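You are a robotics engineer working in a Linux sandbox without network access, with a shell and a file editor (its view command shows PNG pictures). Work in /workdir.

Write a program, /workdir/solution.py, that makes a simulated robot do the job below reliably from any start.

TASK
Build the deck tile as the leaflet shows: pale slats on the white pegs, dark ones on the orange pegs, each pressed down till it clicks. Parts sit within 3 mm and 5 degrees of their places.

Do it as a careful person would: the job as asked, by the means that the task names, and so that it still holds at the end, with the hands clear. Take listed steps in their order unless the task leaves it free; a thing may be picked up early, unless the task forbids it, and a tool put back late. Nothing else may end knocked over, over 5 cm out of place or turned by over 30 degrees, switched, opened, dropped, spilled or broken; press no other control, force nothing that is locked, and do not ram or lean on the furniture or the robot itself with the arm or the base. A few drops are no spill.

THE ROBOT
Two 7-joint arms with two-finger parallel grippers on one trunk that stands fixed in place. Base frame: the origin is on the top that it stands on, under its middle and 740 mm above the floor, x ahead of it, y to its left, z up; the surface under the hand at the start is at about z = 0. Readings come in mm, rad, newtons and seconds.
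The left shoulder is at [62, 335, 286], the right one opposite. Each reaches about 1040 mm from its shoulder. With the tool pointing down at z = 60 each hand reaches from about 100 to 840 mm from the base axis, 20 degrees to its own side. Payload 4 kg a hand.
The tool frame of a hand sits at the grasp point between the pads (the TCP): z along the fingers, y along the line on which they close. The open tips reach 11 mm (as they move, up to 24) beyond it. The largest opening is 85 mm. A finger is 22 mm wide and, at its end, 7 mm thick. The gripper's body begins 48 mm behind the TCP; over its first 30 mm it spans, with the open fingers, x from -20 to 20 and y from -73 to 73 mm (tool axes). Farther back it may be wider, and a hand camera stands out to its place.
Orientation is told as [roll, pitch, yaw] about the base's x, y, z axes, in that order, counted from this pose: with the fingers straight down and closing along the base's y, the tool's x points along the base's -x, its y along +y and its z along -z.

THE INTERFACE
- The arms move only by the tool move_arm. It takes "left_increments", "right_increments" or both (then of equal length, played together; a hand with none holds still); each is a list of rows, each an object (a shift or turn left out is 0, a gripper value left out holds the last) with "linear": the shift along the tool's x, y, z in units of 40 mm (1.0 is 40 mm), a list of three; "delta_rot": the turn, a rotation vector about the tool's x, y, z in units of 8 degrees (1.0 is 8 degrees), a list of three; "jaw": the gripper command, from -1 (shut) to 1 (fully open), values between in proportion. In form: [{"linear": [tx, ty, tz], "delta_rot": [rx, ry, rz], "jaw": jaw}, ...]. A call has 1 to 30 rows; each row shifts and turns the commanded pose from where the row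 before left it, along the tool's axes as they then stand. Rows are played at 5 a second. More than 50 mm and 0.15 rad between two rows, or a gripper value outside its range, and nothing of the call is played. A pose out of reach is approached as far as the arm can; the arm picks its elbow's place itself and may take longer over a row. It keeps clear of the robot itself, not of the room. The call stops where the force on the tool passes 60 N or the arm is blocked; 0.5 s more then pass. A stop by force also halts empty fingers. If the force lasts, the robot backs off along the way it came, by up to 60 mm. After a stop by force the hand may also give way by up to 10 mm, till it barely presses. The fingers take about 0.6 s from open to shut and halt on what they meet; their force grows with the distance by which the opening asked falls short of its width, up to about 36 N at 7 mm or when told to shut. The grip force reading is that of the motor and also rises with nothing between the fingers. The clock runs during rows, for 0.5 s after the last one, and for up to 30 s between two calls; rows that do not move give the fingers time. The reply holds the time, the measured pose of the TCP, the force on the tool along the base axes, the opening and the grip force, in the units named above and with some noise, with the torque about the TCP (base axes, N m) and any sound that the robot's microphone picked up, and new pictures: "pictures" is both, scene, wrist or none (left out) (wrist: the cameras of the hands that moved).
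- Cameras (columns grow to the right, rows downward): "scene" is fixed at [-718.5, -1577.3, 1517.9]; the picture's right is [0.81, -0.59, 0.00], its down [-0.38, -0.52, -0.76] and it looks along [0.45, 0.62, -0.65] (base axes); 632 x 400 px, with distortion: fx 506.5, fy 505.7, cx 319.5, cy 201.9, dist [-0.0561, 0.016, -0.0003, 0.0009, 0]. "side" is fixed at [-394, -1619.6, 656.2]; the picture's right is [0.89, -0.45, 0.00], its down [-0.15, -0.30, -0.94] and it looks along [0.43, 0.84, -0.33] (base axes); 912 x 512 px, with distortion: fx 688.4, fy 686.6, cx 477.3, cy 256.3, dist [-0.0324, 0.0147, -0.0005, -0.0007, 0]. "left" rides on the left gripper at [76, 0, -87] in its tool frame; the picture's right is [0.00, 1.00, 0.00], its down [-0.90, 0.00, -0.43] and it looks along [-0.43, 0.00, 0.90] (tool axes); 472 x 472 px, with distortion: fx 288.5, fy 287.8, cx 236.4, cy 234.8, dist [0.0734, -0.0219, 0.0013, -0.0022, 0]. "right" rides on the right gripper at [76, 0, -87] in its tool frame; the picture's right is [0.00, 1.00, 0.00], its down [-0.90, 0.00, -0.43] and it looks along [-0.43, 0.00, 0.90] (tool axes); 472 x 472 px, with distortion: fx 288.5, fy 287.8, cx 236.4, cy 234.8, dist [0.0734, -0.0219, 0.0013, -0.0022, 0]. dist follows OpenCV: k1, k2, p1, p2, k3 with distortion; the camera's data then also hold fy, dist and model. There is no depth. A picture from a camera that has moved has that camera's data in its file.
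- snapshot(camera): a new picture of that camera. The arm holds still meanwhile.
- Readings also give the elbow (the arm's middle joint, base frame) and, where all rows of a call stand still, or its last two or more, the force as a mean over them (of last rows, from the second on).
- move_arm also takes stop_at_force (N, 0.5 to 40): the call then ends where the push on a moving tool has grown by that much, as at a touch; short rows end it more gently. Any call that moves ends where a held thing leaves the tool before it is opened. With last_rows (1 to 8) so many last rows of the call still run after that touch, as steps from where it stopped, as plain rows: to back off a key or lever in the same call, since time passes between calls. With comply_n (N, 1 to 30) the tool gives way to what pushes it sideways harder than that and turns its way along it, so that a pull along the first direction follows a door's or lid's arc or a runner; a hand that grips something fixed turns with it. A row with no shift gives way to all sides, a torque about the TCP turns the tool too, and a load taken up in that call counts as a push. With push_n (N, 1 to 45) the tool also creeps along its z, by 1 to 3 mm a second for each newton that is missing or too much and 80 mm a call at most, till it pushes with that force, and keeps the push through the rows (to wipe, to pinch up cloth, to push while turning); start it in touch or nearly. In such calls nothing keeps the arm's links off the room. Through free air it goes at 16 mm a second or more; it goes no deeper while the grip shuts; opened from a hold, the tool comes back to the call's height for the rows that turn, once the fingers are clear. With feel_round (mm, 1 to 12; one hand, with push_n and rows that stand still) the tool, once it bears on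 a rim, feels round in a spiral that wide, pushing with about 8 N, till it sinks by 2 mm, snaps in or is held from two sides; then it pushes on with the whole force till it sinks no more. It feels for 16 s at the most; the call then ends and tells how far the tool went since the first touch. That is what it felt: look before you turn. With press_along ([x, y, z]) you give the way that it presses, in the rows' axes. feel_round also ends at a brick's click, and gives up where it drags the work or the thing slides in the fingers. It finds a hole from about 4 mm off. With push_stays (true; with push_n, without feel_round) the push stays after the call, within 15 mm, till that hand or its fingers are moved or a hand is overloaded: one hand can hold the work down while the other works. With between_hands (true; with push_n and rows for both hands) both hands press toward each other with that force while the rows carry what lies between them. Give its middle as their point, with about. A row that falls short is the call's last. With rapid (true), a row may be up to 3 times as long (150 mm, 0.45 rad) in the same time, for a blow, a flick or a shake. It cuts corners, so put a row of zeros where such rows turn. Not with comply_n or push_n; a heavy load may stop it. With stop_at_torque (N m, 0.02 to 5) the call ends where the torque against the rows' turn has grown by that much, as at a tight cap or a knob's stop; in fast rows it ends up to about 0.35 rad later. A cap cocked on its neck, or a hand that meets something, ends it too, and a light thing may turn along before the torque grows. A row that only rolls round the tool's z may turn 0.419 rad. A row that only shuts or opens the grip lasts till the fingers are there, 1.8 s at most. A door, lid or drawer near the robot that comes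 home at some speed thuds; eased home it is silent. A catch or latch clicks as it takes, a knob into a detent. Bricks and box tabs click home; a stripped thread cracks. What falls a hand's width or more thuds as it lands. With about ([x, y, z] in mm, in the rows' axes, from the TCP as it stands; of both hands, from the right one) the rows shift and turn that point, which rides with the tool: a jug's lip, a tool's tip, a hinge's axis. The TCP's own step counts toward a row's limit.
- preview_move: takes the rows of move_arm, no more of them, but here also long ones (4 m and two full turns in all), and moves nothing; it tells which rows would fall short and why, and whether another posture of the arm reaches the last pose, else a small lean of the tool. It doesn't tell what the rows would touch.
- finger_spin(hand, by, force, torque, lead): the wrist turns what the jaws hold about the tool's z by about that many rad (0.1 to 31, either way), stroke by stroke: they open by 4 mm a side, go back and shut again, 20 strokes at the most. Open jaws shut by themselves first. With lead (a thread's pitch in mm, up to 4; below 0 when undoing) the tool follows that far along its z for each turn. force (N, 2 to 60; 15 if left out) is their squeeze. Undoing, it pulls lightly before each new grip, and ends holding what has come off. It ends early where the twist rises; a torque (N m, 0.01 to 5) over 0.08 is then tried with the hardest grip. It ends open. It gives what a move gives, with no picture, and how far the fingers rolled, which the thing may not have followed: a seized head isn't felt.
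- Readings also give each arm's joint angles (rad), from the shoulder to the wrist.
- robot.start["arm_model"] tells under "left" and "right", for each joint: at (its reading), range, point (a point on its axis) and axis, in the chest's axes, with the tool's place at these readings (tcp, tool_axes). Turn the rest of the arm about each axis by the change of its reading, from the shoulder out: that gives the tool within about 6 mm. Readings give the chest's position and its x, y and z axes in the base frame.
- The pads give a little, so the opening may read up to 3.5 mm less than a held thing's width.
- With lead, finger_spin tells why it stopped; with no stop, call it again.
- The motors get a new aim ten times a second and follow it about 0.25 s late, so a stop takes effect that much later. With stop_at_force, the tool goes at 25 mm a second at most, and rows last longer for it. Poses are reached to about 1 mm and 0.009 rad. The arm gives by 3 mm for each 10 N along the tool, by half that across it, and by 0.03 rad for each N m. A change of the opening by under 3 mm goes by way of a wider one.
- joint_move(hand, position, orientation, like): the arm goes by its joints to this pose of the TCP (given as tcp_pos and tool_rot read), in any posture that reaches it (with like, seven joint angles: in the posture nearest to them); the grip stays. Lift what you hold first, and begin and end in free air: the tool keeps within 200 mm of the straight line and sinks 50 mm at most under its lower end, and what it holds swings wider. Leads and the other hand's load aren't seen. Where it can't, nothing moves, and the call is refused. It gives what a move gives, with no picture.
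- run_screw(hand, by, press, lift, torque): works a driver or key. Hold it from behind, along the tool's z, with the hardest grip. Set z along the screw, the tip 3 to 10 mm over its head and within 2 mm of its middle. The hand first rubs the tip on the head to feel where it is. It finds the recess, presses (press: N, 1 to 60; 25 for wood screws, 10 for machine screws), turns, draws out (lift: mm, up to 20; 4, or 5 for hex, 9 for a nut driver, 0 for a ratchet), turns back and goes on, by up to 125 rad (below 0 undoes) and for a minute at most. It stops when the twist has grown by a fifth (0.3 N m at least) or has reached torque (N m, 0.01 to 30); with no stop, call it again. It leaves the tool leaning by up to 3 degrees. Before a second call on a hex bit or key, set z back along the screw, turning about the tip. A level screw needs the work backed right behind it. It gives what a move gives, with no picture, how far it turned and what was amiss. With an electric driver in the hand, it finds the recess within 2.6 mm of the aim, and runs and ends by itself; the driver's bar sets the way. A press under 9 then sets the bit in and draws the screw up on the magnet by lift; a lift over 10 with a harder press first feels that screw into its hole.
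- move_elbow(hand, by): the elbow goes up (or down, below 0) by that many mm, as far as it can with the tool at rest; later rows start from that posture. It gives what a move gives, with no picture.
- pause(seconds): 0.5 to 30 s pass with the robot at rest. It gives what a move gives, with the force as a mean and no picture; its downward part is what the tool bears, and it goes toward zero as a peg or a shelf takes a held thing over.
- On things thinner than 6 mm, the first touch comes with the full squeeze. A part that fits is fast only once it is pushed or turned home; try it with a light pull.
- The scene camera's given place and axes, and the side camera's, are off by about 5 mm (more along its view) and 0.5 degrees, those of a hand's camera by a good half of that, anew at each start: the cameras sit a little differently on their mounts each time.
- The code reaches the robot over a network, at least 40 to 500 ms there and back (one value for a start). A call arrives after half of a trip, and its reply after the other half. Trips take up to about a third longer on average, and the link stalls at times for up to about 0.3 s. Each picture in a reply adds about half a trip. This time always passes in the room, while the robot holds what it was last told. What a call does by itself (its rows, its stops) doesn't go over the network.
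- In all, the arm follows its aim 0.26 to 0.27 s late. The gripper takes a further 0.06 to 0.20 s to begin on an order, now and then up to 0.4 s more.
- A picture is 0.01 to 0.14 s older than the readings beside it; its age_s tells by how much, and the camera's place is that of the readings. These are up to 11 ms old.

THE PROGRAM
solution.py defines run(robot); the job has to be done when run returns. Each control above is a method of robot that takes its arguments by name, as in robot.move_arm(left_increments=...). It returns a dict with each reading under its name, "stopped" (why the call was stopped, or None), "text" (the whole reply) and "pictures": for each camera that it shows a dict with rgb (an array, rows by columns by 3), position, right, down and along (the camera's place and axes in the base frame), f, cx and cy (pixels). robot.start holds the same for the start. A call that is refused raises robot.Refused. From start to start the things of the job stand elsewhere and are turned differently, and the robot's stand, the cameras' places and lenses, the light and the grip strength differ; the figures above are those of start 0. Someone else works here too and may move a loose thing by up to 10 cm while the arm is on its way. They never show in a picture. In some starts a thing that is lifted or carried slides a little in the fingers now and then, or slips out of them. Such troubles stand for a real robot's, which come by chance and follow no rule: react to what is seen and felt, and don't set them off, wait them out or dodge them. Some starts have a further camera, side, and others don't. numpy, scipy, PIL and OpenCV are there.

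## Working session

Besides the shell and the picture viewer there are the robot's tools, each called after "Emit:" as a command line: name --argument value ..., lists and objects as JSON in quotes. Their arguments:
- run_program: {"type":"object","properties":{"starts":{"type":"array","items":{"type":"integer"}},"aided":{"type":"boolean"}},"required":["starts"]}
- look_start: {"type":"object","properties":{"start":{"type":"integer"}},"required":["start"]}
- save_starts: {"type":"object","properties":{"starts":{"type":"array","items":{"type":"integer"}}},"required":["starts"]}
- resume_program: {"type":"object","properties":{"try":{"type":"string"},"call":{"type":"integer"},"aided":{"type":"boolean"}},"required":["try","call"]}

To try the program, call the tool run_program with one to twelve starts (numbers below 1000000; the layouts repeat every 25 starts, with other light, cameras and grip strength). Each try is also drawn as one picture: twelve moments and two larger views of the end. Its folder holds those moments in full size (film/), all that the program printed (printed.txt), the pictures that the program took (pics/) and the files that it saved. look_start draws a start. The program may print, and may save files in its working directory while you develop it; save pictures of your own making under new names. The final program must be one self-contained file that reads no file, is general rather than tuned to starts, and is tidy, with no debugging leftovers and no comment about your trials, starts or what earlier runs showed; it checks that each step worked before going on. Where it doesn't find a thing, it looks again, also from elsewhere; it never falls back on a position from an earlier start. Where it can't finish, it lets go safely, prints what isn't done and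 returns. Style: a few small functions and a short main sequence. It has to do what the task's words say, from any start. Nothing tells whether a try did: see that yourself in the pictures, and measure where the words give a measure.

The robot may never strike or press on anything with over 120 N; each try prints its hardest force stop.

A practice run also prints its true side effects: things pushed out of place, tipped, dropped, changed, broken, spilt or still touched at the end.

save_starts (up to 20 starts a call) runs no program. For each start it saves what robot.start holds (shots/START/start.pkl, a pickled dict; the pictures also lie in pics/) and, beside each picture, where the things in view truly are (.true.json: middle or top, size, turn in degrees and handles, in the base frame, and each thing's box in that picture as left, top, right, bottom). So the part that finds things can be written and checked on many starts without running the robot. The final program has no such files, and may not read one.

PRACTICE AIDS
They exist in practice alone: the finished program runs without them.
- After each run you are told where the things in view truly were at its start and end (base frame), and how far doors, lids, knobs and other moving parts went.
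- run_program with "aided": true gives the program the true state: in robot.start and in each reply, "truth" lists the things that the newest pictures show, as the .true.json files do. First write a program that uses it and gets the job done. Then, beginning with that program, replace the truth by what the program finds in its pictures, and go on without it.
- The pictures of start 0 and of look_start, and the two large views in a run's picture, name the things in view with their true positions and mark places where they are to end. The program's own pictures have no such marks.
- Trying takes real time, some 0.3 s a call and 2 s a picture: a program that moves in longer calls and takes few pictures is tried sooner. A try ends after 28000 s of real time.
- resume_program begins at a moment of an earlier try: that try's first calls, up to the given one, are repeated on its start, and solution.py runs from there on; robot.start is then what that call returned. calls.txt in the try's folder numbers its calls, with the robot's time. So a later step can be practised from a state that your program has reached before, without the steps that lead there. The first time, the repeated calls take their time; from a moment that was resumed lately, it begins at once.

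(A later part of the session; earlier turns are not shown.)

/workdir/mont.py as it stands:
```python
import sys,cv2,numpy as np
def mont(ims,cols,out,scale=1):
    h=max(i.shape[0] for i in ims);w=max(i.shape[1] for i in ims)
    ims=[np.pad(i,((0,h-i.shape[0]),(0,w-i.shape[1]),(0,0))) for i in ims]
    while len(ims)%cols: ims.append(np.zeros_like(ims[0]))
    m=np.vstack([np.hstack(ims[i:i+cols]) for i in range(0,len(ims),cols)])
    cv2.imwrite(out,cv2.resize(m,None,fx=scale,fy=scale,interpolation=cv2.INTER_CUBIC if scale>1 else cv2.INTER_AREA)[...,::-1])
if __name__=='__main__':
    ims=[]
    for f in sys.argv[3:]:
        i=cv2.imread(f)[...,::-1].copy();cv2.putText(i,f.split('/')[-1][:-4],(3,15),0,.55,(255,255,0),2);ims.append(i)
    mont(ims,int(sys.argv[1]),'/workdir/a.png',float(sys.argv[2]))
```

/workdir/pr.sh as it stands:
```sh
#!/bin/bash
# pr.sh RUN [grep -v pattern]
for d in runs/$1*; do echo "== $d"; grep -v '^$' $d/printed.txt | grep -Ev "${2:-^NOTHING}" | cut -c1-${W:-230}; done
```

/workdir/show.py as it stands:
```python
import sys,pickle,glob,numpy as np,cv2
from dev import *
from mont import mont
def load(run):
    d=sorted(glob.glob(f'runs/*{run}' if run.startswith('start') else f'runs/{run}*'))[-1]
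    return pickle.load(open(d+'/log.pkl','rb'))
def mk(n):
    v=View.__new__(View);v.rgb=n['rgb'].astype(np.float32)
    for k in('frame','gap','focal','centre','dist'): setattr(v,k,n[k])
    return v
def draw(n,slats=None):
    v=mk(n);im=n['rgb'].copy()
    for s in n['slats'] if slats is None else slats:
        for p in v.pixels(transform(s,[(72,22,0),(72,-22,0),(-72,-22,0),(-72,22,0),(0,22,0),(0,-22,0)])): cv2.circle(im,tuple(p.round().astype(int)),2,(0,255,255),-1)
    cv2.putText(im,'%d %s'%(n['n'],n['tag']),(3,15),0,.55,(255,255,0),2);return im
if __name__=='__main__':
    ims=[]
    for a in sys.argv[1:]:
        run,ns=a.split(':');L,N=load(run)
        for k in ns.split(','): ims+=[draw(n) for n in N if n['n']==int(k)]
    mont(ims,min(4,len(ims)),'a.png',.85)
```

```bash
cd /workdir && ./pr.sh 008 notice
```

```text
== runs/008_start0
#2 8s elbow sags right 31.09 
#13 27s adjust right (17 17 18 13) rms 0.19 grid [349.5 -85.3 0.0|0.0 0.0 0.1] [1.6 1.5 -5.2|0.3 0.0 -0.2] 
#13 27s adjust right (17 17 18 13) rms 0.19 grid [349.5 -85.3 0.0|0.0 0.0 0.1] [-0.0 0.1 0.0|0.0 0.0 -0.0] 
#13 27s elbow sags right 60.51 
#20 45s elbow sags left 39.56 
#25 53s adjust left (23 19 12 13) rms 0.23 grid [349.4 -85.1 0.0|0.0 0.0 0.1] [3.1 -0.9 4.1|0.3 0.1 -0.2] 
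#25 53s adjust left (23 19 11 13) rms 0.23 grid [349.4 -85.1 0.0|0.0 0.0 0.1] [0.1 0.1 0.0|0.0 -0.0 -0.0] 
#25 53s elbow sags left 59.36 
#30 62s at grip left [396.3 151.3 34.6|0.0 0.1 5.4] [0.2 1.0 -18.6|0.0 -0.1 -0.1] inf  TRUE [467.0, 174.0, 8.0] 4.0 0
#30 62s SETBACK the slat is not between the fingers [396.3 151.3 34.6|0.0 0.1 5.4] 60.30 None 
Slat 1: the slat is not between the fingers.
#37 74s at grip left [467.2 173.1 30.3|0.1 -0.2 184.1] [-0.2 -0.0 -14.0|0.1 -0.2 179.9] 0.04  TRUE [467.0, 174.0, 8.0] 4.0 0
#41 80s in hand [-0.3 0.4 -14.1|0.3 -0.0 179.9] 0.04 at [424.8 -9.8 66.6|0.3 0.2 89.9]  TRUE [424.0, -10.0, 58.0] 90.0 0
#42 82s in hand [-0.3 0.4 -14.0|0.3 0.1 179.9] 0.02 at [425.2 -10.1 38.4|-0.1 -0.2 89.9]  TRUE [425.0, -10.0, 30.0] 90.0 0
#43 86s laid [423.9 -10.4 39.8|0.1 -0.0 270.0] slat [424.3 -10.1 25.8|0.2 0.1 89.9] seat [424.2 -10.0 25.0|0.0 0.0 90.1] True 
#48 93s pressed 0 0.10 True 
#50 95s elbow sags left 28.92 
#53 98s adjust left (13) rms 0.42 grid [348.6 -85.5 0.0|0.0 0.0 0.0]  
#53 98s seat (75 75 1.57) [0.0 -0.5 0.4|-0.0 0.1 -0.2] 0.14  TRUE [424.0, -10.0, 17.0] 90.0 0
#57 105s at grip left [420.4 240.5 30.0|-0.1 -0.1 183.1] [-0.9 0.4 -13.5|-0.1 0.2 179.8] 0.09  TRUE [421.0, 240.0, 8.0] 3.0 0
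#61 111s in hand [-1.0 0.4 -13.6|0.2 0.4 180.0] 0.05 at [473.1 -10.0 66.7|0.0 0.3 89.7]  TRUE [473.0, -10.0, 58.0] 90.0 0
#62 113s in hand [-0.9 0.3 -13.6|0.1 0.2 179.9] 0.12 at [474.1 -11.2 37.6|-0.0 0.1 90.2]  TRUE [474.0, -11.0, 29.0] 90.0 0
#63 115s laid [472.8 -11.6 46.9|0.0 0.1 270.2] slat [473.1 -10.7 33.4|0.1 0.1 90.2] seat [473.6 -10.4 25.0|0.0 0.0 90.0] False 
#68 123s pressed 0 -0.10 True 
#72 126s adjust left (6) rms 0.42 grid [348.2 -85.6 0.0|0.0 0.0 0.0]  
#72 126s seat (125 75 1.57) [0.2 -0.7 0.5|-0.0 0.1 0.1] 0.15  TRUE [474.0, -10.0, 17.0] 90.0 0
#79 140s at grip left [220.3 134.2 32.2|0.0 -0.1 155.6] [12.1 0.1 -15.7|0.0 0.0 -0.2] 0.08  TRUE [209.0, 140.0, 8.0] 155.0 0
#83 146s in hand [11.9 0.6 -16.1|0.1 -0.4 -0.3] 0.04 at [372.4 -10.5 62.3|-0.0 -0.3 90.0]  TRUE [373.0, -10.0, 54.0] 90.0 0
#84 148s in hand [11.9 0.6 -16.1|0.1 -0.2 -0.2] 0.06 at [372.5 -10.5 39.9|-0.0 -0.2 90.0]  TRUE [373.0, -10.0, 32.0] 90.0 0
#85 151s laid [373.7 -22.1 45.7|-0.1 0.1 90.2] slat [373.1 -10.2 29.6|-0.0 -0.1 90.0] seat [373.2 -10.6 25.0|0.0 0.0 90.0] False 
#90 158s pressed 0 -0.10 True 
#94 162s adjust left (5) rms 0.32 grid [348.6 -85.2 0.0|0.0 0.0 -0.0]  
#94 162s seat (25 75 1.57) [-0.3 -0.9 0.3|-0.0 0.0 0.0] 0.21  TRUE [375.0, -10.0, 17.0] 90.0 0
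#100 176s at grip right [200.3 245.5 32.2|-0.2 -0.1 193.2] [0.9 2.2 -15.9|-0.1 -0.3 -179.9] 0.15  TRUE [201.0, 244.0, 8.0] 13.0 0
#102 179s elbow sags right 50.46 
#105 184s in hand [0.7 0.3 -16.2|-0.0 -0.2 -180.0] 0.04 at [273.8 -159.0 63.4|-0.1 -0.4 89.9]  TRUE [274.0, -158.0, 55.0] 90.0 0
#106 186s in hand [0.8 0.3 -16.2|-0.1 -0.2 -179.9] 0.05 at [273.4 -159.9 38.1|-0.2 -0.3 89.9]  TRUE [273.0, -159.0, 30.0] 90.0 0
#107 189s laid [274.1 -159.5 41.6|-0.2 -0.1 269.8] slat [274.3 -160.3 25.4|0.1 -0.0 89.9] seat [273.6 -160.2 25.0|0.0 0.0 90.0] True 
#112 197s pressed 0 -0.00 True 
#116 200s adjust right (7) rms 0.14 grid [348.7 -85.3 0.0|0.0 0.0 -0.0]  
#116 200s seat (-75 -75 1.57) [0.0 -0.4 0.5|-0.0 -0.0 -0.1] 0.28  TRUE [274.0, -160.0, 17.0] 90.0 0
#125 217s at grip left [443.8 366.5 31.7|0.2 -0.3 148.5] [-0.4 -1.2 -15.3|-0.2 0.1 0.2] 0.15  TRUE [445.0, 368.0, 8.0] -31.0 0
#129 224s in hand [-0.5 0.6 -15.5|-0.0 -0.1 -0.2] 0.06 at [222.1 -160.4 63.3|-0.0 0.3 89.6]  TRUE [223.0, -160.0, 55.0] -90.0 1
#130 226s in hand [-0.5 0.5 -15.5|-0.1 -0.1 -0.2] 0.15 at [225.1 -161.4 38.3|0.0 0.2 90.1]  TRUE [225.0, -161.0, 30.0] -90.0 0
#131 229s laid [225.0 -158.8 46.8|0.0 0.3 90.3] slat [224.5 -159.4 31.3|-0.1 0.2 90.1] seat [223.7 -160.2 25.0|0.0 0.0 90.0] False 
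#136 237s pressed 0 -0.10 True 
#140 240s adjust left (6) rms 0.24 grid [348.9 -85.2 0.0|0.0 0.0 -0.0]  
#140 240s seat (-125 -75 1.57) [-0.1 -0.3 0.3|-0.0 -0.0 0.0] 0.11  TRUE [225.0, -160.0, 17.0] -90.0 0
#142 244s slide right [249.7 384.0 16.2|0.0 0.0 162.2] [250.6 387.3 42.4|0.0 17.2 255.1] [208.2 344.8 42.4|0.0 17.2 255.1] 
#151 265s elbow sags right 53.02 
#154 274s elbow sags right 51.64 
#163 295s at grip right [215.7 347.2 29.9|-0.1 0.2 165.8] [1.4 0.5 -13.6|0.0 0.1 -0.4] 0.20  TRUE [215.0, 347.0, 8.0] 165.0 0
#167 302s in hand [0.9 0.4 -14.4|0.1 -0.3 0.0] 0.16 at [324.4 -161.4 65.0|-0.0 -0.1 90.0]  TRUE [325.0, -162.0, 57.0] 90.0 0
#168 304s in hand [0.9 0.4 -13.7|0.1 0.0 0.0] 0.07 at [324.3 -159.2 39.8|0.0 0.2 90.0]  TRUE [325.0, -160.0, 31.0] 90.0 0
#169 306s laid [324.7 -160.7 46.6|-0.3 -0.2 90.0] slat [324.4 -159.7 32.9|-0.1 -0.2 90.0] seat [323.9 -160.2 25.0|0.0 0.0 90.0] False 
#174 313s pressed 0 -0.10 True 
#178 317s adjust right (8) rms 0.26 grid [349.1 -85.3 0.0|0.0 0.0 0.1]  
#178 317s seat (-25 -75 1.57) [0.2 -0.1 0.6|-0.0 -0.0 0.0] 0.29  TRUE [324.0, -160.0, 17.0] 90.0 0
#182 323s at grip right [459.3 -338.7 31.4|-0.1 0.2 170.8] [1.3 0.7 -15.4|0.1 0.1 -0.1] 0.11  TRUE [459.0, -339.0, 8.0] 81.0 0
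#186 328s in hand [1.2 0.3 -15.2|-0.0 0.0 -0.1] 0.28 at [425.3 -161.7 62.6|-0.1 -0.1 -179.8]  TRUE [426.0, -161.0, 55.0] 90.0 0
#187 330s in hand [1.2 0.3 -15.0|0.1 0.5 -0.1] 0.22 at [423.6 -160.1 40.5|-0.0 0.3 -179.7]  TRUE [424.0, -160.0, 32.0] 90.0 0
#188 334s laid [425.4 -159.4 41.4|0.0 -0.2 180.2] slat [424.2 -159.8 26.4|0.1 0.3 -179.8] seat [424.2 -160.2 25.0|0.0 0.0 -179.9] False 
#193 342s pressed 0 0.00 True 
#197 346s adjust right (4) rms 0.48 grid [349.0 -85.1 0.0|0.0 0.0 0.1]  
#197 346s seat (75 -75 0) [0.2 0.0 0.6|0.0 -0.0 0.1] 0.31  TRUE [425.0, -160.0, 17.0] 90.0 0
#201 352s at grip right [367.5 -527.4 31.3|0.1 0.0 99.9] [-0.4 -0.1 -15.5|-0.1 0.2 -0.1] 0.09  TRUE [368.0, -528.0, 8.0] 10.0 0
#205 358s in hand [0.1 0.4 -14.8|-1.2 -0.3 -0.0] 0.23 at [423.6 -210.6 64.5|-1.2 0.0 180.0]  TRUE [425.0, -210.0, 57.0] 90.0 0
#206 361s in hand [0.1 0.3 -14.8|-0.6 0.1 -0.2] 0.13 at [425.1 -209.6 39.6|0.8 0.5 179.8]  TRUE [426.0, -210.0, 32.0] 90.0 1
#207 363s laid [424.9 -209.9 45.4|0.4 -0.1 180.4] slat [424.8 -210.3 30.6|-0.2 -0.1 -179.8] seat [424.2 -209.9 25.0|0.0 0.0 -179.9] False 
#212 371s pressed 0 0.20 True 
#216 374s adjust right (2) rms 0.35 grid [348.8 -84.5 0.0|0.0 0.0 0.2]  
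#216 374s seat (75 -125 0) [0.3 -0.3 0.5|0.0 -0.0 0.1] 0.31  TRUE [425.0, -209.0, 17.0] 90.0 0
#220 382s at grip right [623.8 -393.7 30.4|0.1 -0.3 153.6] [-12.1 0.8 -13.9|-0.1 0.7 -0.3] 0.14  TRUE [635.0, -400.0, 8.0] 63.0 0
#224 388s in hand [-12.3 0.2 -14.2|0.5 -0.2 0.1] 0.17 at [424.5 -108.2 65.0|0.4 -0.2 -179.8]  TRUE [425.0, -108.0, 57.0] 90.0 0
#225 390s in hand [-12.2 0.3 -14.0|-0.0 0.4 0.2] 0.11 at [423.6 -109.5 39.4|-0.5 0.7 -179.7]  TRUE [424.0, -109.0, 31.0] 90.0 1
#226 392s laid [412.5 -110.1 46.9|0.2 -0.5 179.7] slat [424.6 -110.5 32.8|0.2 -0.1 179.9] seat [423.9 -109.3 25.0|0.0 0.0 -179.8] False 
#231 400s pressed 0 -0.10 True 
#235 404s adjust right (2) rms 0.11 grid [348.2 -84.7 0.0|0.0 0.0 0.2]  
#235 404s seat (75 -25 0) [0.9 -0.3 0.3|-0.0 -0.2 0.3] 0.37  TRUE [425.0, -109.0, 17.0] 90.0 0
#241 418s at grip left [226.3 -323.6 28.0|-0.3 0.2 191.9] [0.3 0.7 -11.7|-0.3 0.2 -180.0] 0.08  TRUE [226.0, -324.0, 8.0] -78.0 0
#243 421s elbow sags left 27.89 
#246 425s in hand [0.2 0.5 -11.7|-0.1 0.2 -179.9] 0.10 at [272.5 -9.2 68.0|-0.0 0.2 0.4]  TRUE [272.0, -9.0, 59.0] -90.0 0
#247 428s in hand [0.1 0.5 -11.7|-0.1 0.2 180.0] 0.09 at [272.7 -10.2 39.6|0.5 -0.1 0.4]  TRUE [273.0, -10.0, 31.0] -90.0 0
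#248 431s laid [274.2 -9.8 38.4|-0.4 0.4 180.3] slat [274.2 -10.3 26.7|0.4 -0.2 0.3] seat [273.0 -9.9 25.0|0.0 0.0 0.2] False 
#253 439s pressed 0 -0.10 True 
#257 442s adjust left (4) rms 0.40 grid [349.0 -84.5 0.0|0.0 0.0 0.2]  
#257 442s seat (-75 75 0) [0.3 -0.2 0.3|0.0 -0.1 0.2] 0.24  TRUE [275.0, -10.0, 17.0] -90.0 0
#261 450s slide right [265.1 -400.1 15.8|-0.0 -0.1 1.3] [261.9 -399.0 42.0|0.0 -17.2 161.2] [313.8 -429.0 42.0|0.0 -17.2 161.2] 
#273 468s at grip right [314.4 -431.2 32.2|0.1 0.3 181.7] [0.7 -0.7 -16.5|0.1 0.2 179.8] 0.11  TRUE [315.0, -430.0, 8.0] -89.0 0
#277 474s in hand [0.5 0.2 -16.9|-0.2 0.7 -179.7] 0.28 at [273.0 39.4 62.3|-0.1 0.9 0.5]  TRUE [274.0, 40.0, 55.0] -90.0 1
#278 476s in hand [0.5 0.4 -16.2|-0.1 0.2 -179.8] 0.17 at [274.1 38.9 38.8|0.1 -0.4 0.0]  TRUE [275.0, 39.0, 30.0] -90.0 0
#279 479s laid [274.6 40.8 45.5|0.2 0.2 179.9] slat [274.2 40.3 29.3|-0.3 -0.1 0.1] seat [273.7 40.3 25.0|0.0 0.0 0.2] False 
#284 486s pressed 0 -0.00 True 
#288 490s adjust right (2) rms 0.44 grid [348.8 -84.9 0.0|0.0 0.0 0.3]  
#288 490s seat (-75 125 0) [0.8 0.3 0.2|-0.0 -0.3 -0.2] 0.43  TRUE [275.0, 40.0, 17.0] -90.0 0
#290 494s slide right [147.2 -529.1 16.6|-0.0 -0.1 104.9] [145.8 -525.9 42.8|0.0 -17.2 113.7] [275.8 -525.9 42.8|0.0 -17.2 113.7] 
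#290 494s elbow sags right 94.88 
#303 518s at grip right [271.7 -524.6 31.7|-0.1 0.0 76.0] [-1.2 0.6 -15.7|0.1 0.3 0.1] 0.12  TRUE [271.0, -526.0, 8.0] -14.0 0
#307 524s in hand [-1.3 0.3 -15.7|-0.0 -0.0 -0.0] 0.23 at [274.2 -60.7 64.7|-0.1 -0.0 -179.7]  TRUE [275.0, -60.0, 56.0] 90.0 0
#308 527s in hand [-1.4 0.4 -15.4|-0.2 0.3 -0.1] 0.07 at [273.4 -59.8 38.9|-0.3 0.3 -179.8]  TRUE [274.0, -59.0, 30.0] 90.0 0
#309 529s laid [272.5 -59.9 46.3|0.3 -0.3 180.3] slat [273.9 -60.3 30.9|0.1 -0.0 -179.8] seat [273.6 -60.3 25.0|0.0 0.0 -179.7] False 
#314 537s pressed 0 -0.00 True 
#318 541s adjust right (0) rms None grid [348.8 -84.9 0.0|0.0 0.0 0.3]  
#318 541s seat (-75 25 0) [0.8 0.4 0.2|0.0 -0.2 -0.1] 0.40  TRUE [275.0, -60.0, 17.0] 90.0 0
Done: all 12 slats are clicked home.
cpu 22
```

View /workdir/runs/008_start0/film.png

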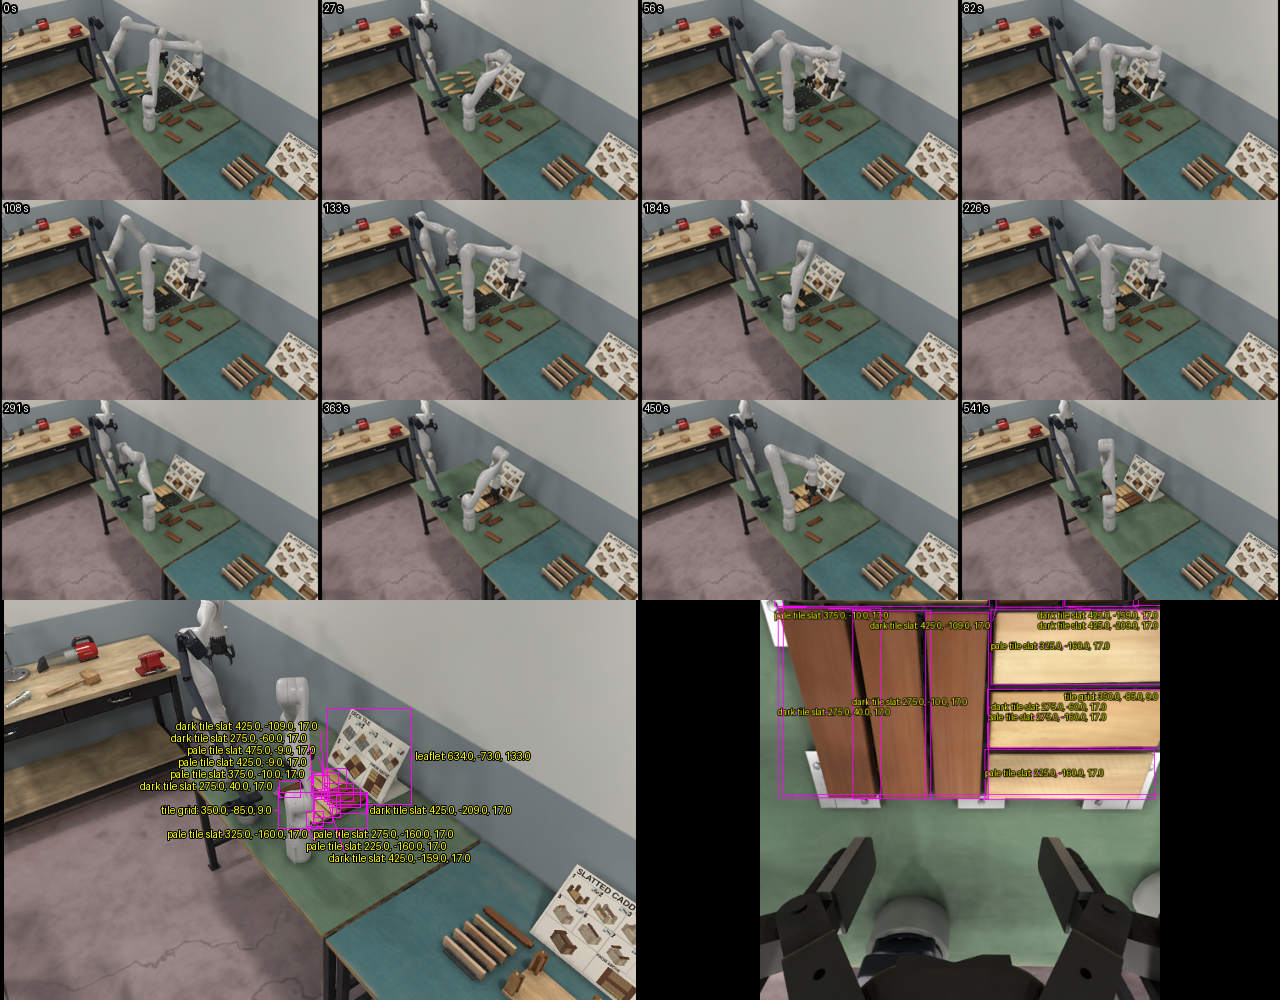

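```bash
cd /workdir && cat > lg.py <<'EOF'
from show import *
np.set_printoptions(suppress=True,linewidth=200,precision=1)
L,N=load(sys.argv[1])
for rng in sys.argv[2:]:
  lo,hi=map(int,rng.split('-'))
  for n,k,a,r in L:
    if lo<=n<=hi:
        side='left' if 'left_increments' in a or a.get('hand')=='left' else 'right'
        if side+'_tcp_pos' not in r: print(n,k,r['text'][:100] if k!='preview_move' else 'would fall short' in r['text']);continue
        rows=a.get(side+'_increments',[])
        print(n,k[5:],side[0],len(rows),'dz%.1f'%-sum(40*x['linear'][2] for x in rows),a.get('stop_at_force',''),r['clock'],r[side+'_tcp_pos'],np.degrees(r[side+'_tool_rot']),'F',r[side+'_wrist_force'],r[side+'_finger_gap'],r[side+'_grasp_force'],r.get('heard') or '',(r['stopped'] or '')[:60])
  print()
EOF
python3 lg.py 008 26-37 238-248 141-163; ./pr.sh 008 | grep notice | cut -c1-250 | head -40
```

```text
26 elbow l 0 dz0.0  56.2 [392.7, -148.5, 158.4] [-0.2  0.  -3.6] F [-0.2, 0.9, -0.2] 85.0 0.1  
27 preview_move False
28 arm l 10 dz-61.7  58.8 [395.9, 151.9, 96.8] [-0.1  0.1  5.3] F [-0.7, 0.3, 0.1] 60.3 0.1  
29 arm l 4 dz-51.7  60.4 [396.3, 151.8, 44.7] [-0.1  0.1  5.3] F [-0.2, -0.7, -0.3] 60.3 0.1  
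30 arm l 6 dz-14.0 5 61.9 [396.3, 151.3, 34.6] [0.  0.1 5.4] F [-0.6, -0.1, 1.4] 60.3 0.1  stopped in row 5 (left hand): the force on the tool changed 
31 arm l 3 dz55.4  63.1 [396.9, 151.9, 91.1] [-0.1  0.   5.3] F [-0.6, 0.6, 0.0] 60.3 0.1  
32 preview_move False
33 arm l 7 dz165.7  65.2 [421.0, 170.2, 255.2] [ 0.  -0.1 35.4] F [-0.1, 1.4, -1.1] 85.0 0.1  
34 preview_move False
35 arm l 21 dz-159.1  71.0 [466.7, 172.2, 96.1] [   0.1   -0.2 -175.9] F [0.3, -0.5, -1.1] 60.3 0.1  
36 arm l 4 dz-51.1  72.5 [467.3, 174.0, 44.4] [   0.1   -0.2 -175.9] F [0.4, 0.5, 0.2] 60.3 0.0  
37 arm l 6 dz-14.0 5 74.3 [467.2, 173.1, 30.3] [   0.1   -0.2 -175.9] F [0.0, 0.0, 0.2] 60.3 0.1  

238 preview_move False
239 arm l 27 dz-354.5  414.4 [222.5, -323.5, 91.6] [  -0.3    0.2 -168.1] F [-0.4, 0.2, 0.5] 60.3 0.0  
240 arm l 4 dz-47.9  416.0 [226.5, -323.2, 42.9] [  -0.3    0.2 -168.1] F [-0.4, -0.9, 0.4] 60.3 0.1  
241 arm l 6 dz-14.0 5 417.8 [226.3, -323.6, 28.0] [  -0.3    0.2 -168.1] F [0.5, 0.0, -1.1] 60.3 0.0  
242 arm l 3 dz0.0  419.5 [226.4, -323.7, 28.1] [  -0.2    0.2 -168.1] F [-0.3, 0.2, -0.4] 44.0 35.8  
243 arm l 3 dz51.7  420.8 [225.5, -324.4, 81.0] [  -0.3    0.2 -168.1] F [0.1, -0.2, 1.2] 44.0 35.4  
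244 elbow l 0 dz0.0  422.7 [225.1, -324.2, 80.2] [  -0.2    0.2 -168.1] F [-0.7, -0.5, -1.0] 44.0 36.0  
245 preview_move False
246 arm l 10 dz-0.2  425.4 [272.7, -8.8, 79.7] [  -0.1    0.  -179.7] F [-0.7, -0.6, -0.8] 44.0 35.8  
247 arm l 8 dz-29.6 5 427.7 [272.7, -9.8, 51.3] [  -0.5    0.3 -179.6] F [-0.2, -0.2, -0.5] 44.0 35.5  
248 arm l 11 dz-15.3 5 430.6 [274.2, -9.8, 38.4] [  -0.4    0.4 -179.7] F [2.0, -0.2, 2.4] 44.0 35.6  

141 preview_move False
142 arm l 16 dz110.1  244.1 [249.5, 416.8, 257.1] [-0.1  0.1 89.9] F [0.1, -0.1, 0.5] 85.0 0.0  
143 preview_move False
144 arm l 19 dz193.3  248.8 [233.5, 598.5, 451.8] [   0.     0.1 -122.7] F [0.2, -0.2, 0.5] 85.0 0.0  
145 preview_move False
146 arm r 27 dz-396.1  255.6 [246.9, 387.1, 114.4] [   0.2   17.4 -104.6] F [0.2, -0.5, -0.7] 0.0 28.4  
147 arm r 3 dz-52.5  256.8 [248.4, 388.4, 57.9] [   0.2   17.4 -104.6] F [-0.4, 1.4, -0.3] 0.0 28.6  
148 arm r 11 dz-21.0 3 259.5 [248.4, 389.0, 42.1] [   0.2   17.4 -104.5] F [-1.4, -0.8, 0.3] 0.0 28.7  stopped in row 11 (right hand): the force on the tool change
149 arm r 8 dz12.5  261.6 [208.6, 347.2, 42.0] [   0.3   17.8 -104.6] F [1.8, 1.5, 4.8] 0.0 25.7  
150 arm r 4 dz70.0  263.8 [206.2, 345.5, 110.2] [   0.2   17.4 -104.6] F [0.0, -0.5, -1.1] 0.0 28.8  
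151 arm r 1 dz7.3  264.6 [205.1, 345.7, 118.5] [   0.2   17.4 -104.5] F [0.2, -0.1, 0.4] 0.0 28.7  
152 elbow r 0 dz0.0  266.9 [205.4, 345.6, 118.2] [   0.2   17.4 -104.6] F [1.1, -0.3, 0.0] 0.0 28.7  
153 preview_move False
154 arm r 26 dz390.8  273.6 [236.3, -600.8, 445.7] [ -0.5   0.  123. ] F [-0.3, 0.4, -0.5] 0.0 28.9  
155 elbow r 0 dz0.0  275.6 [236.5, -600.9, 445.3] [ -0.5   0.  123. ] F [-0.2, -0.4, 0.3] 0.0 29.2  
156 preview_move False
157 arm l 11 dz-194.1  278.4 [182.7, 328.5, 257.6] [   0.     0.  -152.7] F [-0.3, -0.4, -0.5] 85.0 0.0  
158 preview_move False
159 arm l 9 dz192.9  281.1 [231.6, 598.5, 450.4] [  -0.1    0.1 -122.7] F [0.9, 0.2, -0.8] 85.0 0.1  
160 preview_move False
161 arm r 28 dz-354.2  291.3 [215.7, 347.2, 95.5] [ -0.1   0.2 165.3] F [0.1, -0.2, -0.3] 60.2 0.1  
162 arm r 4 dz-50.7  293.0 [215.8, 347.0, 44.5] [ -0.1   0.3 165.4] F [0.3, 0.7, -1.1] 60.2 0.1  
163 arm r 6 dz-14.0 5 294.8 [215.7, 347.2, 29.9] [ -0.1   0.2 165.8] F [-0.2, -1.0, 0.5] 60.2 0.0  

#0 0s notice [-200.  225.] ((p -0.00 [422.3 238.2 17.8|0.1 -0.7 2.6]) (p -0.00 [397.3 148.9 17.8|-0.0 -0.4 5.1])) 
#0 0s notice [-205.  220.] ((d 0.00 [370.0 -530.0 14.3|0.1 -1.6 99.4]) (d -0.10 [635.9 -402.3 15.3|-0.0 -1.4 153.6]) (d -0.10 [460.8 -341.2 15.0|0.0 -0.8 170.7])) 
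#13 27s notice [-205.  220.] ((p -0.20 [396.2 151.3 16.3|0.1 0.0 5.5]) (p -0.30 [420.9 239.7 16.0|0.0 -0.0 3.3])) 
#13 27s notice [-205.  220.] ((d 0.00 [263.7 -401.6 15.5|0.2 -0.2 1.1])) 
#13 27s notice [-205.  220.] () 
#13 27s notice [-200.  220.] () 
#25 53s notice [-200.  220.] ((d -0.10 [223.8 -326.8 15.4|0.0 -0.7 12.8])) 
#25 53s notice [-200.  220.] ((d -0.20 [224.1 -325.3 15.8|0.0 0.1 12.0])) 
#25 53s notice [-200.  220.] ((p -0.30 [396.3 152.2 16.3|0.0 0.0 5.5])) 
#25 53s notice [-200.  220.] () 
#28 59s notice [-200.  220.] ((p -0.30 [396.3 152.3 16.6|0.0 -0.1 5.3])) 
#33 65s notice [-200.  220.] ((p -0.30 [420.8 240.0 16.3|-0.0 -0.0 3.1]) (p -0.30 [466.9 173.3 16.3|-0.0 -0.2 4.0]) (p 0.10 [421.4 238.9 19.0|0.5 2.6 3.9]) (p 0.10 [466.8 172.9 18.8|0.3 1.5 4.2]) (p 0.10 [466.6 172.5 21.4|0.9 3.0 
#35 71s notice [-200.  225.] ((p -0.30 [467.4 173.2 16.8|0.0 0.2 4.0])) 
#55 102s notice [-200.  225.] ((p -0.30 [421.2 240.2 16.6|0.0 0.2 3.0])) 
#75 133s notice [-200.  225.] ((p -0.30 [208.7 139.2 16.1|-0.0 0.0 155.5]) (p -0.20 [200.1 243.2 16.3|-0.0 0.1 13.4])) 
#77 137s notice [-200.  225.] ((p -0.30 [208.9 139.2 16.6|-0.0 -0.1 155.4])) 
#98 172s notice [-200.  225.] ((p -0.20 [200.3 243.3 16.8|-0.0 -0.1 13.3])) 
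#121 210s notice [-200.  225.] ((p -0.30 [445.1 367.5 15.6|-0.0 -0.3 148.8]) (p -0.30 [249.4 383.5 16.1|-0.0 0.0 162.1])) 
#123 214s notice [-200.  225.] ((p -0.30 [445.1 367.6 16.7|-0.0 -0.4 148.7])) 
#142 244s notice [-200.  225.] ((p -0.30 [249.7 384.0 16.2|0.0 0.0 162.2])) 
#157 278s notice [-200.  225.] ((p -0.20 [214.6 347.0 16.2|-0.1 0.0 165.4])) 
#161 291s notice [-200.  225.] ((p -0.10 [214.5 346.9 16.9|-0.0 0.2 165.5])) 
#180 320s notice [-205.  220.] ((d -0.20 [458.1 -339.1 16.0|0.0 0.5 170.7])) 
#199 349s notice [-205.  220.] ((d -0.30 [367.8 -528.0 16.0|0.0 0.3 99.7])) 
#218 378s notice [-205.  220.] ((d -0.20 [634.2 -399.6 16.5|-0.0 0.6 153.4])) 
#239 414s notice [-205.  220.] ((d -0.30 [226.5 -323.8 16.7|0.0 -0.0 12.0]) (d -0.20 [265.5 -401.3 15.1|0.1 0.1 1.3])) 
#261 450s notice [-205.  220.] ((d 0.00 [146.4 -529.6 15.9|-0.1 0.3 105.0]) (d -0.20 [265.1 -400.1 15.8|-0.0 -0.1 1.3])) 
#269 462s notice [-205.  220.] ((d -0.20 [314.5 -430.3 16.0|0.0 -0.2 1.5]) (d 0.00 [146.1 -529.3 15.9|-0.2 0.1 104.8])) 
#271 465s notice [-205.  220.] ((d -0.30 [314.1 -430.7 16.2|0.0 -0.2 1.6])) 
#290 494s notice [-205.  220.] ((d -0.30 [147.2 -529.1 16.6|-0.0 -0.1 104.9])) 
#299 512s notice [-205.  220.] ((d -0.30 [270.5 -527.1 16.5|-0.0 -0.1 76.0])) 
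#301 514s notice [-205.  220.] ((d -0.10 [270.8 -525.6 16.4|-0.0 0.5 76.0])) 
```

Emit:
run_program --starts '[3,8,11,16]' --aided true

```text
start 3: the program ran to its end; ended at 553 s after 316 calls; force stops 0; side effects: none; picture: runs/009_start3/film.png
truly, at the start (base frame, mm): pale tile slat middle [282.0, 25.0, 8.0], turned 14.0 degrees; pale tile slat middle [138.0, 194.0, 8.0], turned 57.0 degrees; pale tile slat middle [297.0, 298.0, 8.0], turned -17.0 degrees; pale tile slat middle [443.0, 50.0, 8.0], turned -1.0 degrees; pale tile slat middle [474.0, 146.0, 8.0], turned -15.0 degrees; pale tile slat middle [498.0, 296.0, 8.0], turned -64.0 degrees; dark tile slat middle [241.0, -418.0, 8.0], turned -89.0 degrees; dark tile slat middle [239.0, -489.0, 8.0], turned -82.0 degrees; dark tile slat middle [129.0, -576.0, 8.0], turned 80.0 degrees; dark tile slat middle [427.0, -417.0, 8.0], turned -100.0 degrees; dark tile slat middle [470.0, -495.0, 8.0], turned -86.0 degrees; dark tile slat middle [363.0, -655.0, 8.0], turned -2.0 degrees; tile grid middle [350.0, -185.0, 9.0], turned -90.0 degrees; leaflet middle [629.0, -176.0, 133.0], turned -90.0 degrees
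truly, at the end (base frame, mm): pale tile slat middle [474.0, -110.0, 17.0], turned 90.0 degrees; pale tile slat middle [225.0, -260.0, 17.0], turned -90.0 degrees; pale tile slat middle [275.0, -260.0, 17.0], turned -90.0 degrees; pale tile slat middle [424.0, -110.0, 17.0], turned 90.0 degrees; pale tile slat middle [325.0, -260.0, 17.0], turned -90.0 degrees; pale tile slat middle [374.0, -110.0, 17.0], turned -90.0 degrees; dark tile slat middle [274.0, -160.0, 17.0], turned -90.0 degrees; dark tile slat middle [274.0, -110.0, 17.0], turned -90.0 degrees; dark tile slat middle [274.0, -60.0, 17.0], turned 90.0 degrees; dark tile slat middle [425.0, -260.0, 17.0], turned -90.0 degrees; dark tile slat middle [425.0, -310.0, 17.0], turned -90.0 degrees; dark tile slat middle [424.0, -210.0, 17.0], turned -90.0 degrees; tile grid middle [349.0, -185.0, 9.0], turned -90.0 degrees; leaflet middle [629.0, -176.0, 133.0], turned -90.0 degrees

start 8: the program ran to its end; ended at 608 s after 347 calls; force stops 0; side effects: none; picture: runs/009_start8/film.png
truly, at the start (base frame, mm): pale tile slat middle [240.0, -36.0, 8.0], turned 86.0 degrees; pale tile slat middle [-29.0, 159.0, 8.0], turned 133.0 degrees; pale tile slat middle [298.0, -201.0, 8.0], turned 118.0 degrees; pale tile slat middle [250.0, 146.0, 8.0], turned 83.0 degrees; pale tile slat middle [164.0, 200.0, 8.0], turned 97.0 degrees; pale tile slat middle [89.0, 132.0, 8.0], turned 85.0 degrees; dark tile slat middle [602.0, -247.0, 8.0], turned -2.0 degrees; dark tile slat middle [717.0, -77.0, 8.0], turned -169.0 degrees; dark tile slat middle [863.0, -159.0, 8.0], turned 118.0 degrees; dark tile slat middle [734.0, 123.0, 8.0], turned -3.0 degrees; dark tile slat middle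 [858.0, 248.0, 8.0], turned -176.0 degrees; dark tile slat middle [978.0, 26.0, 8.0], turned -79.0 degrees; leaflet middle [485.0, 336.0, 133.0], turned 0.0 degrees; tile grid middle [485.0, 50.0, 9.0], turned 0.0 degrees
truly, at the end (base frame, mm): pale tile slat middle [410.0, 175.0, 17.0], turned -180.0 degrees; pale tile slat middle [561.0, 25.0, 17.0], turned -180.0 degrees; pale tile slat middle [410.0, 75.0, 17.0], turned -180.0 degrees; pale tile slat middle [410.0, 125.0, 17.0], turned 180.0 degrees; pale tile slat middle [561.0, -75.0, 17.0], turned 0.0 degrees; pale tile slat middle [561.0, -25.0, 17.0], turned 0.0 degrees; dark tile slat middle [560.0, 125.0, 17.0], turned 0.0 degrees; dark tile slat middle [610.0, 125.0, 17.0], turned -180.0 degrees; dark tile slat middle [411.0, -25.0, 17.0], turned -180.0 degrees; dark tile slat middle [510.0, 125.0, 17.0], turned 0.0 degrees; dark tile slat middle [361.0, -25.0, 17.0], turned -180.0 degrees; dark tile slat middle [978.0, 26.0, 8.0], turned -79.0 degrees; tile grid middle [486.0, 50.0, 9.0], turned 0.0 degrees; leaflet middle [485.0, 336.0, 133.0], turned 0.0 degrees

start 11: the program ran to its end; ended at 508 s after 305 calls; force stops 0; side effects: none; picture: runs/009_start11/film.png
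truly, at the start (base frame, mm): pale tile slat middle [265.0, 257.0, 8.0], turned -7.0 degrees; pale tile slat middle [265.0, 330.0, 8.0], turned 2.0 degrees; pale tile slat middle [132.0, 453.0, 8.0], turned -149.0 degrees; pale tile slat middle [476.0, 263.0, 8.0], turned -4.0 degrees; pale tile slat middle [458.0, 340.0, 8.0], turned -4.0 degrees; pale tile slat middle [616.0, 426.0, 8.0], turned 123.0 degrees; dark tile slat middle [264.0, -229.0, 8.0], turned -85.0 degrees; dark tile slat middle [228.0, -327.0, 8.0], turned 117.0 degrees; dark tile slat middle [285.0, -494.0, 8.0], turned 105.0 degrees; dark tile slat middle [453.0, -198.0, 8.0], turned -93.0 degrees; dark tile slat middle [557.0, -298.0, 8.0], turned -94.0 degrees; dark tile slat middle [471.0, -469.0, 8.0], turned -86.0 degrees; leaflet middle [645.0, -2.0, 133.0], turned -91.0 degrees; tile grid middle [350.0, 15.0, 9.0], turned -90.0 degrees
truly, at the end (base frame, mm): pale tile slat middle [375.0, 90.0, 17.0], turned -90.0 degrees; pale tile slat middle [275.0, -60.0, 17.0], turned 90.0 degrees; pale tile slat middle [325.0, -60.0, 17.0], turned -90.0 degrees; pale tile slat middle [425.0, 90.0, 17.0], turned -90.0 degrees; pale tile slat middle [475.0, 90.0, 17.0], turned -90.0 degrees; pale tile slat middle [225.0, -60.0, 17.0], turned 90.0 degrees; dark tile slat middle [425.0, -110.0, 17.0], turned -90.0 degrees; dark tile slat middle [275.0, 140.0, 17.0], turned 90.0 degrees; dark tile slat middle [275.0, 90.0, 17.0], turned 90.0 degrees; dark tile slat middle [425.0, -60.0, 17.0], turned -90.0 degrees; dark tile slat middle [425.0, -10.0, 17.0], turned -90.0 degrees; dark tile slat middle [275.0, 40.0, 17.0], turned -90.0 degrees; tile grid middle [350.0, 15.0, 9.0], turned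 -90.0 degrees; leaflet middle [645.0, -2.0, 133.0], turned -91.0 degrees

start 16: the program ran to its end; ended at 606 s after 336 calls; force stops 0; side effects: none; picture: runs/009_start16/film.png
truly, at the start (base frame, mm): pale tile slat middle [377.0, 351.0, 8.0], turned 156.0 degrees; pale tile slat middle [200.0, 117.0, 8.0], turned 152.0 degrees; pale tile slat middle [213.0, 331.0, 8.0], turned 69.0 degrees; pale tile slat middle [370.0, 92.0, 8.0], turned 4.0 degrees; pale tile slat middle [410.0, 170.0, 8.0], turned 3.0 degrees; pale tile slat middle [430.0, 248.0, 8.0], turned 5.0 degrees; dark tile slat middle [193.0, -336.0, 8.0], turned 94.0 degrees; dark tile slat middle [161.0, -476.0, 8.0], turned 76.0 degrees; dark tile slat middle [291.0, -604.0, 8.0], turned 176.0 degrees; dark tile slat middle [389.0, -360.0, 8.0], turned -87.0 degrees; dark tile slat middle [382.0, -453.0, 8.0], turned -98.0 degrees; dark tile slat middle [432.0, -608.0, 8.0], turned -12.0 degrees; leaflet middle [589.0, -120.0, 133.0], turned -92.0 degrees; tile grid middle [300.0, -135.0, 9.0], turned -90.0 degrees
truly, at the end (base frame, mm): pale tile slat middle [176.0, -211.0, 17.0], turned 90.0 degrees; pale tile slat middle [326.0, -61.0, 17.0], turned 90.0 degrees; pale tile slat middle [276.0, -211.0, 17.0], turned 90.0 degrees; pale tile slat middle [376.0, -61.0, 17.0], turned 90.0 degrees; pale tile slat middle [426.0, -61.0, 17.0], turned 90.0 degrees; pale tile slat middle [226.0, -211.0, 17.0], turned -90.0 degrees; dark tile slat middle [378.0, -268.0, 33.0], turned 90.0 degrees; dark tile slat middle [161.0, -476.0, 8.0], turned 76.0 degrees; dark tile slat middle [291.0, -604.0, 8.0], turned 176.0 degrees; dark tile slat middle [376.0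, -211.0, 17.0], turned -90.0 degrees; dark tile slat middle [376.0, -261.0, 17.0], turned -90.0 degrees; dark tile slat middle [432.0, -608.0, 8.0], turned -12.0 degrees; tile grid middle [301.0, -136.0, 9.0], turned -90.0 degrees; leaflet middle [589.0, -120.0, 133.0], turned -92.0 degrees
```

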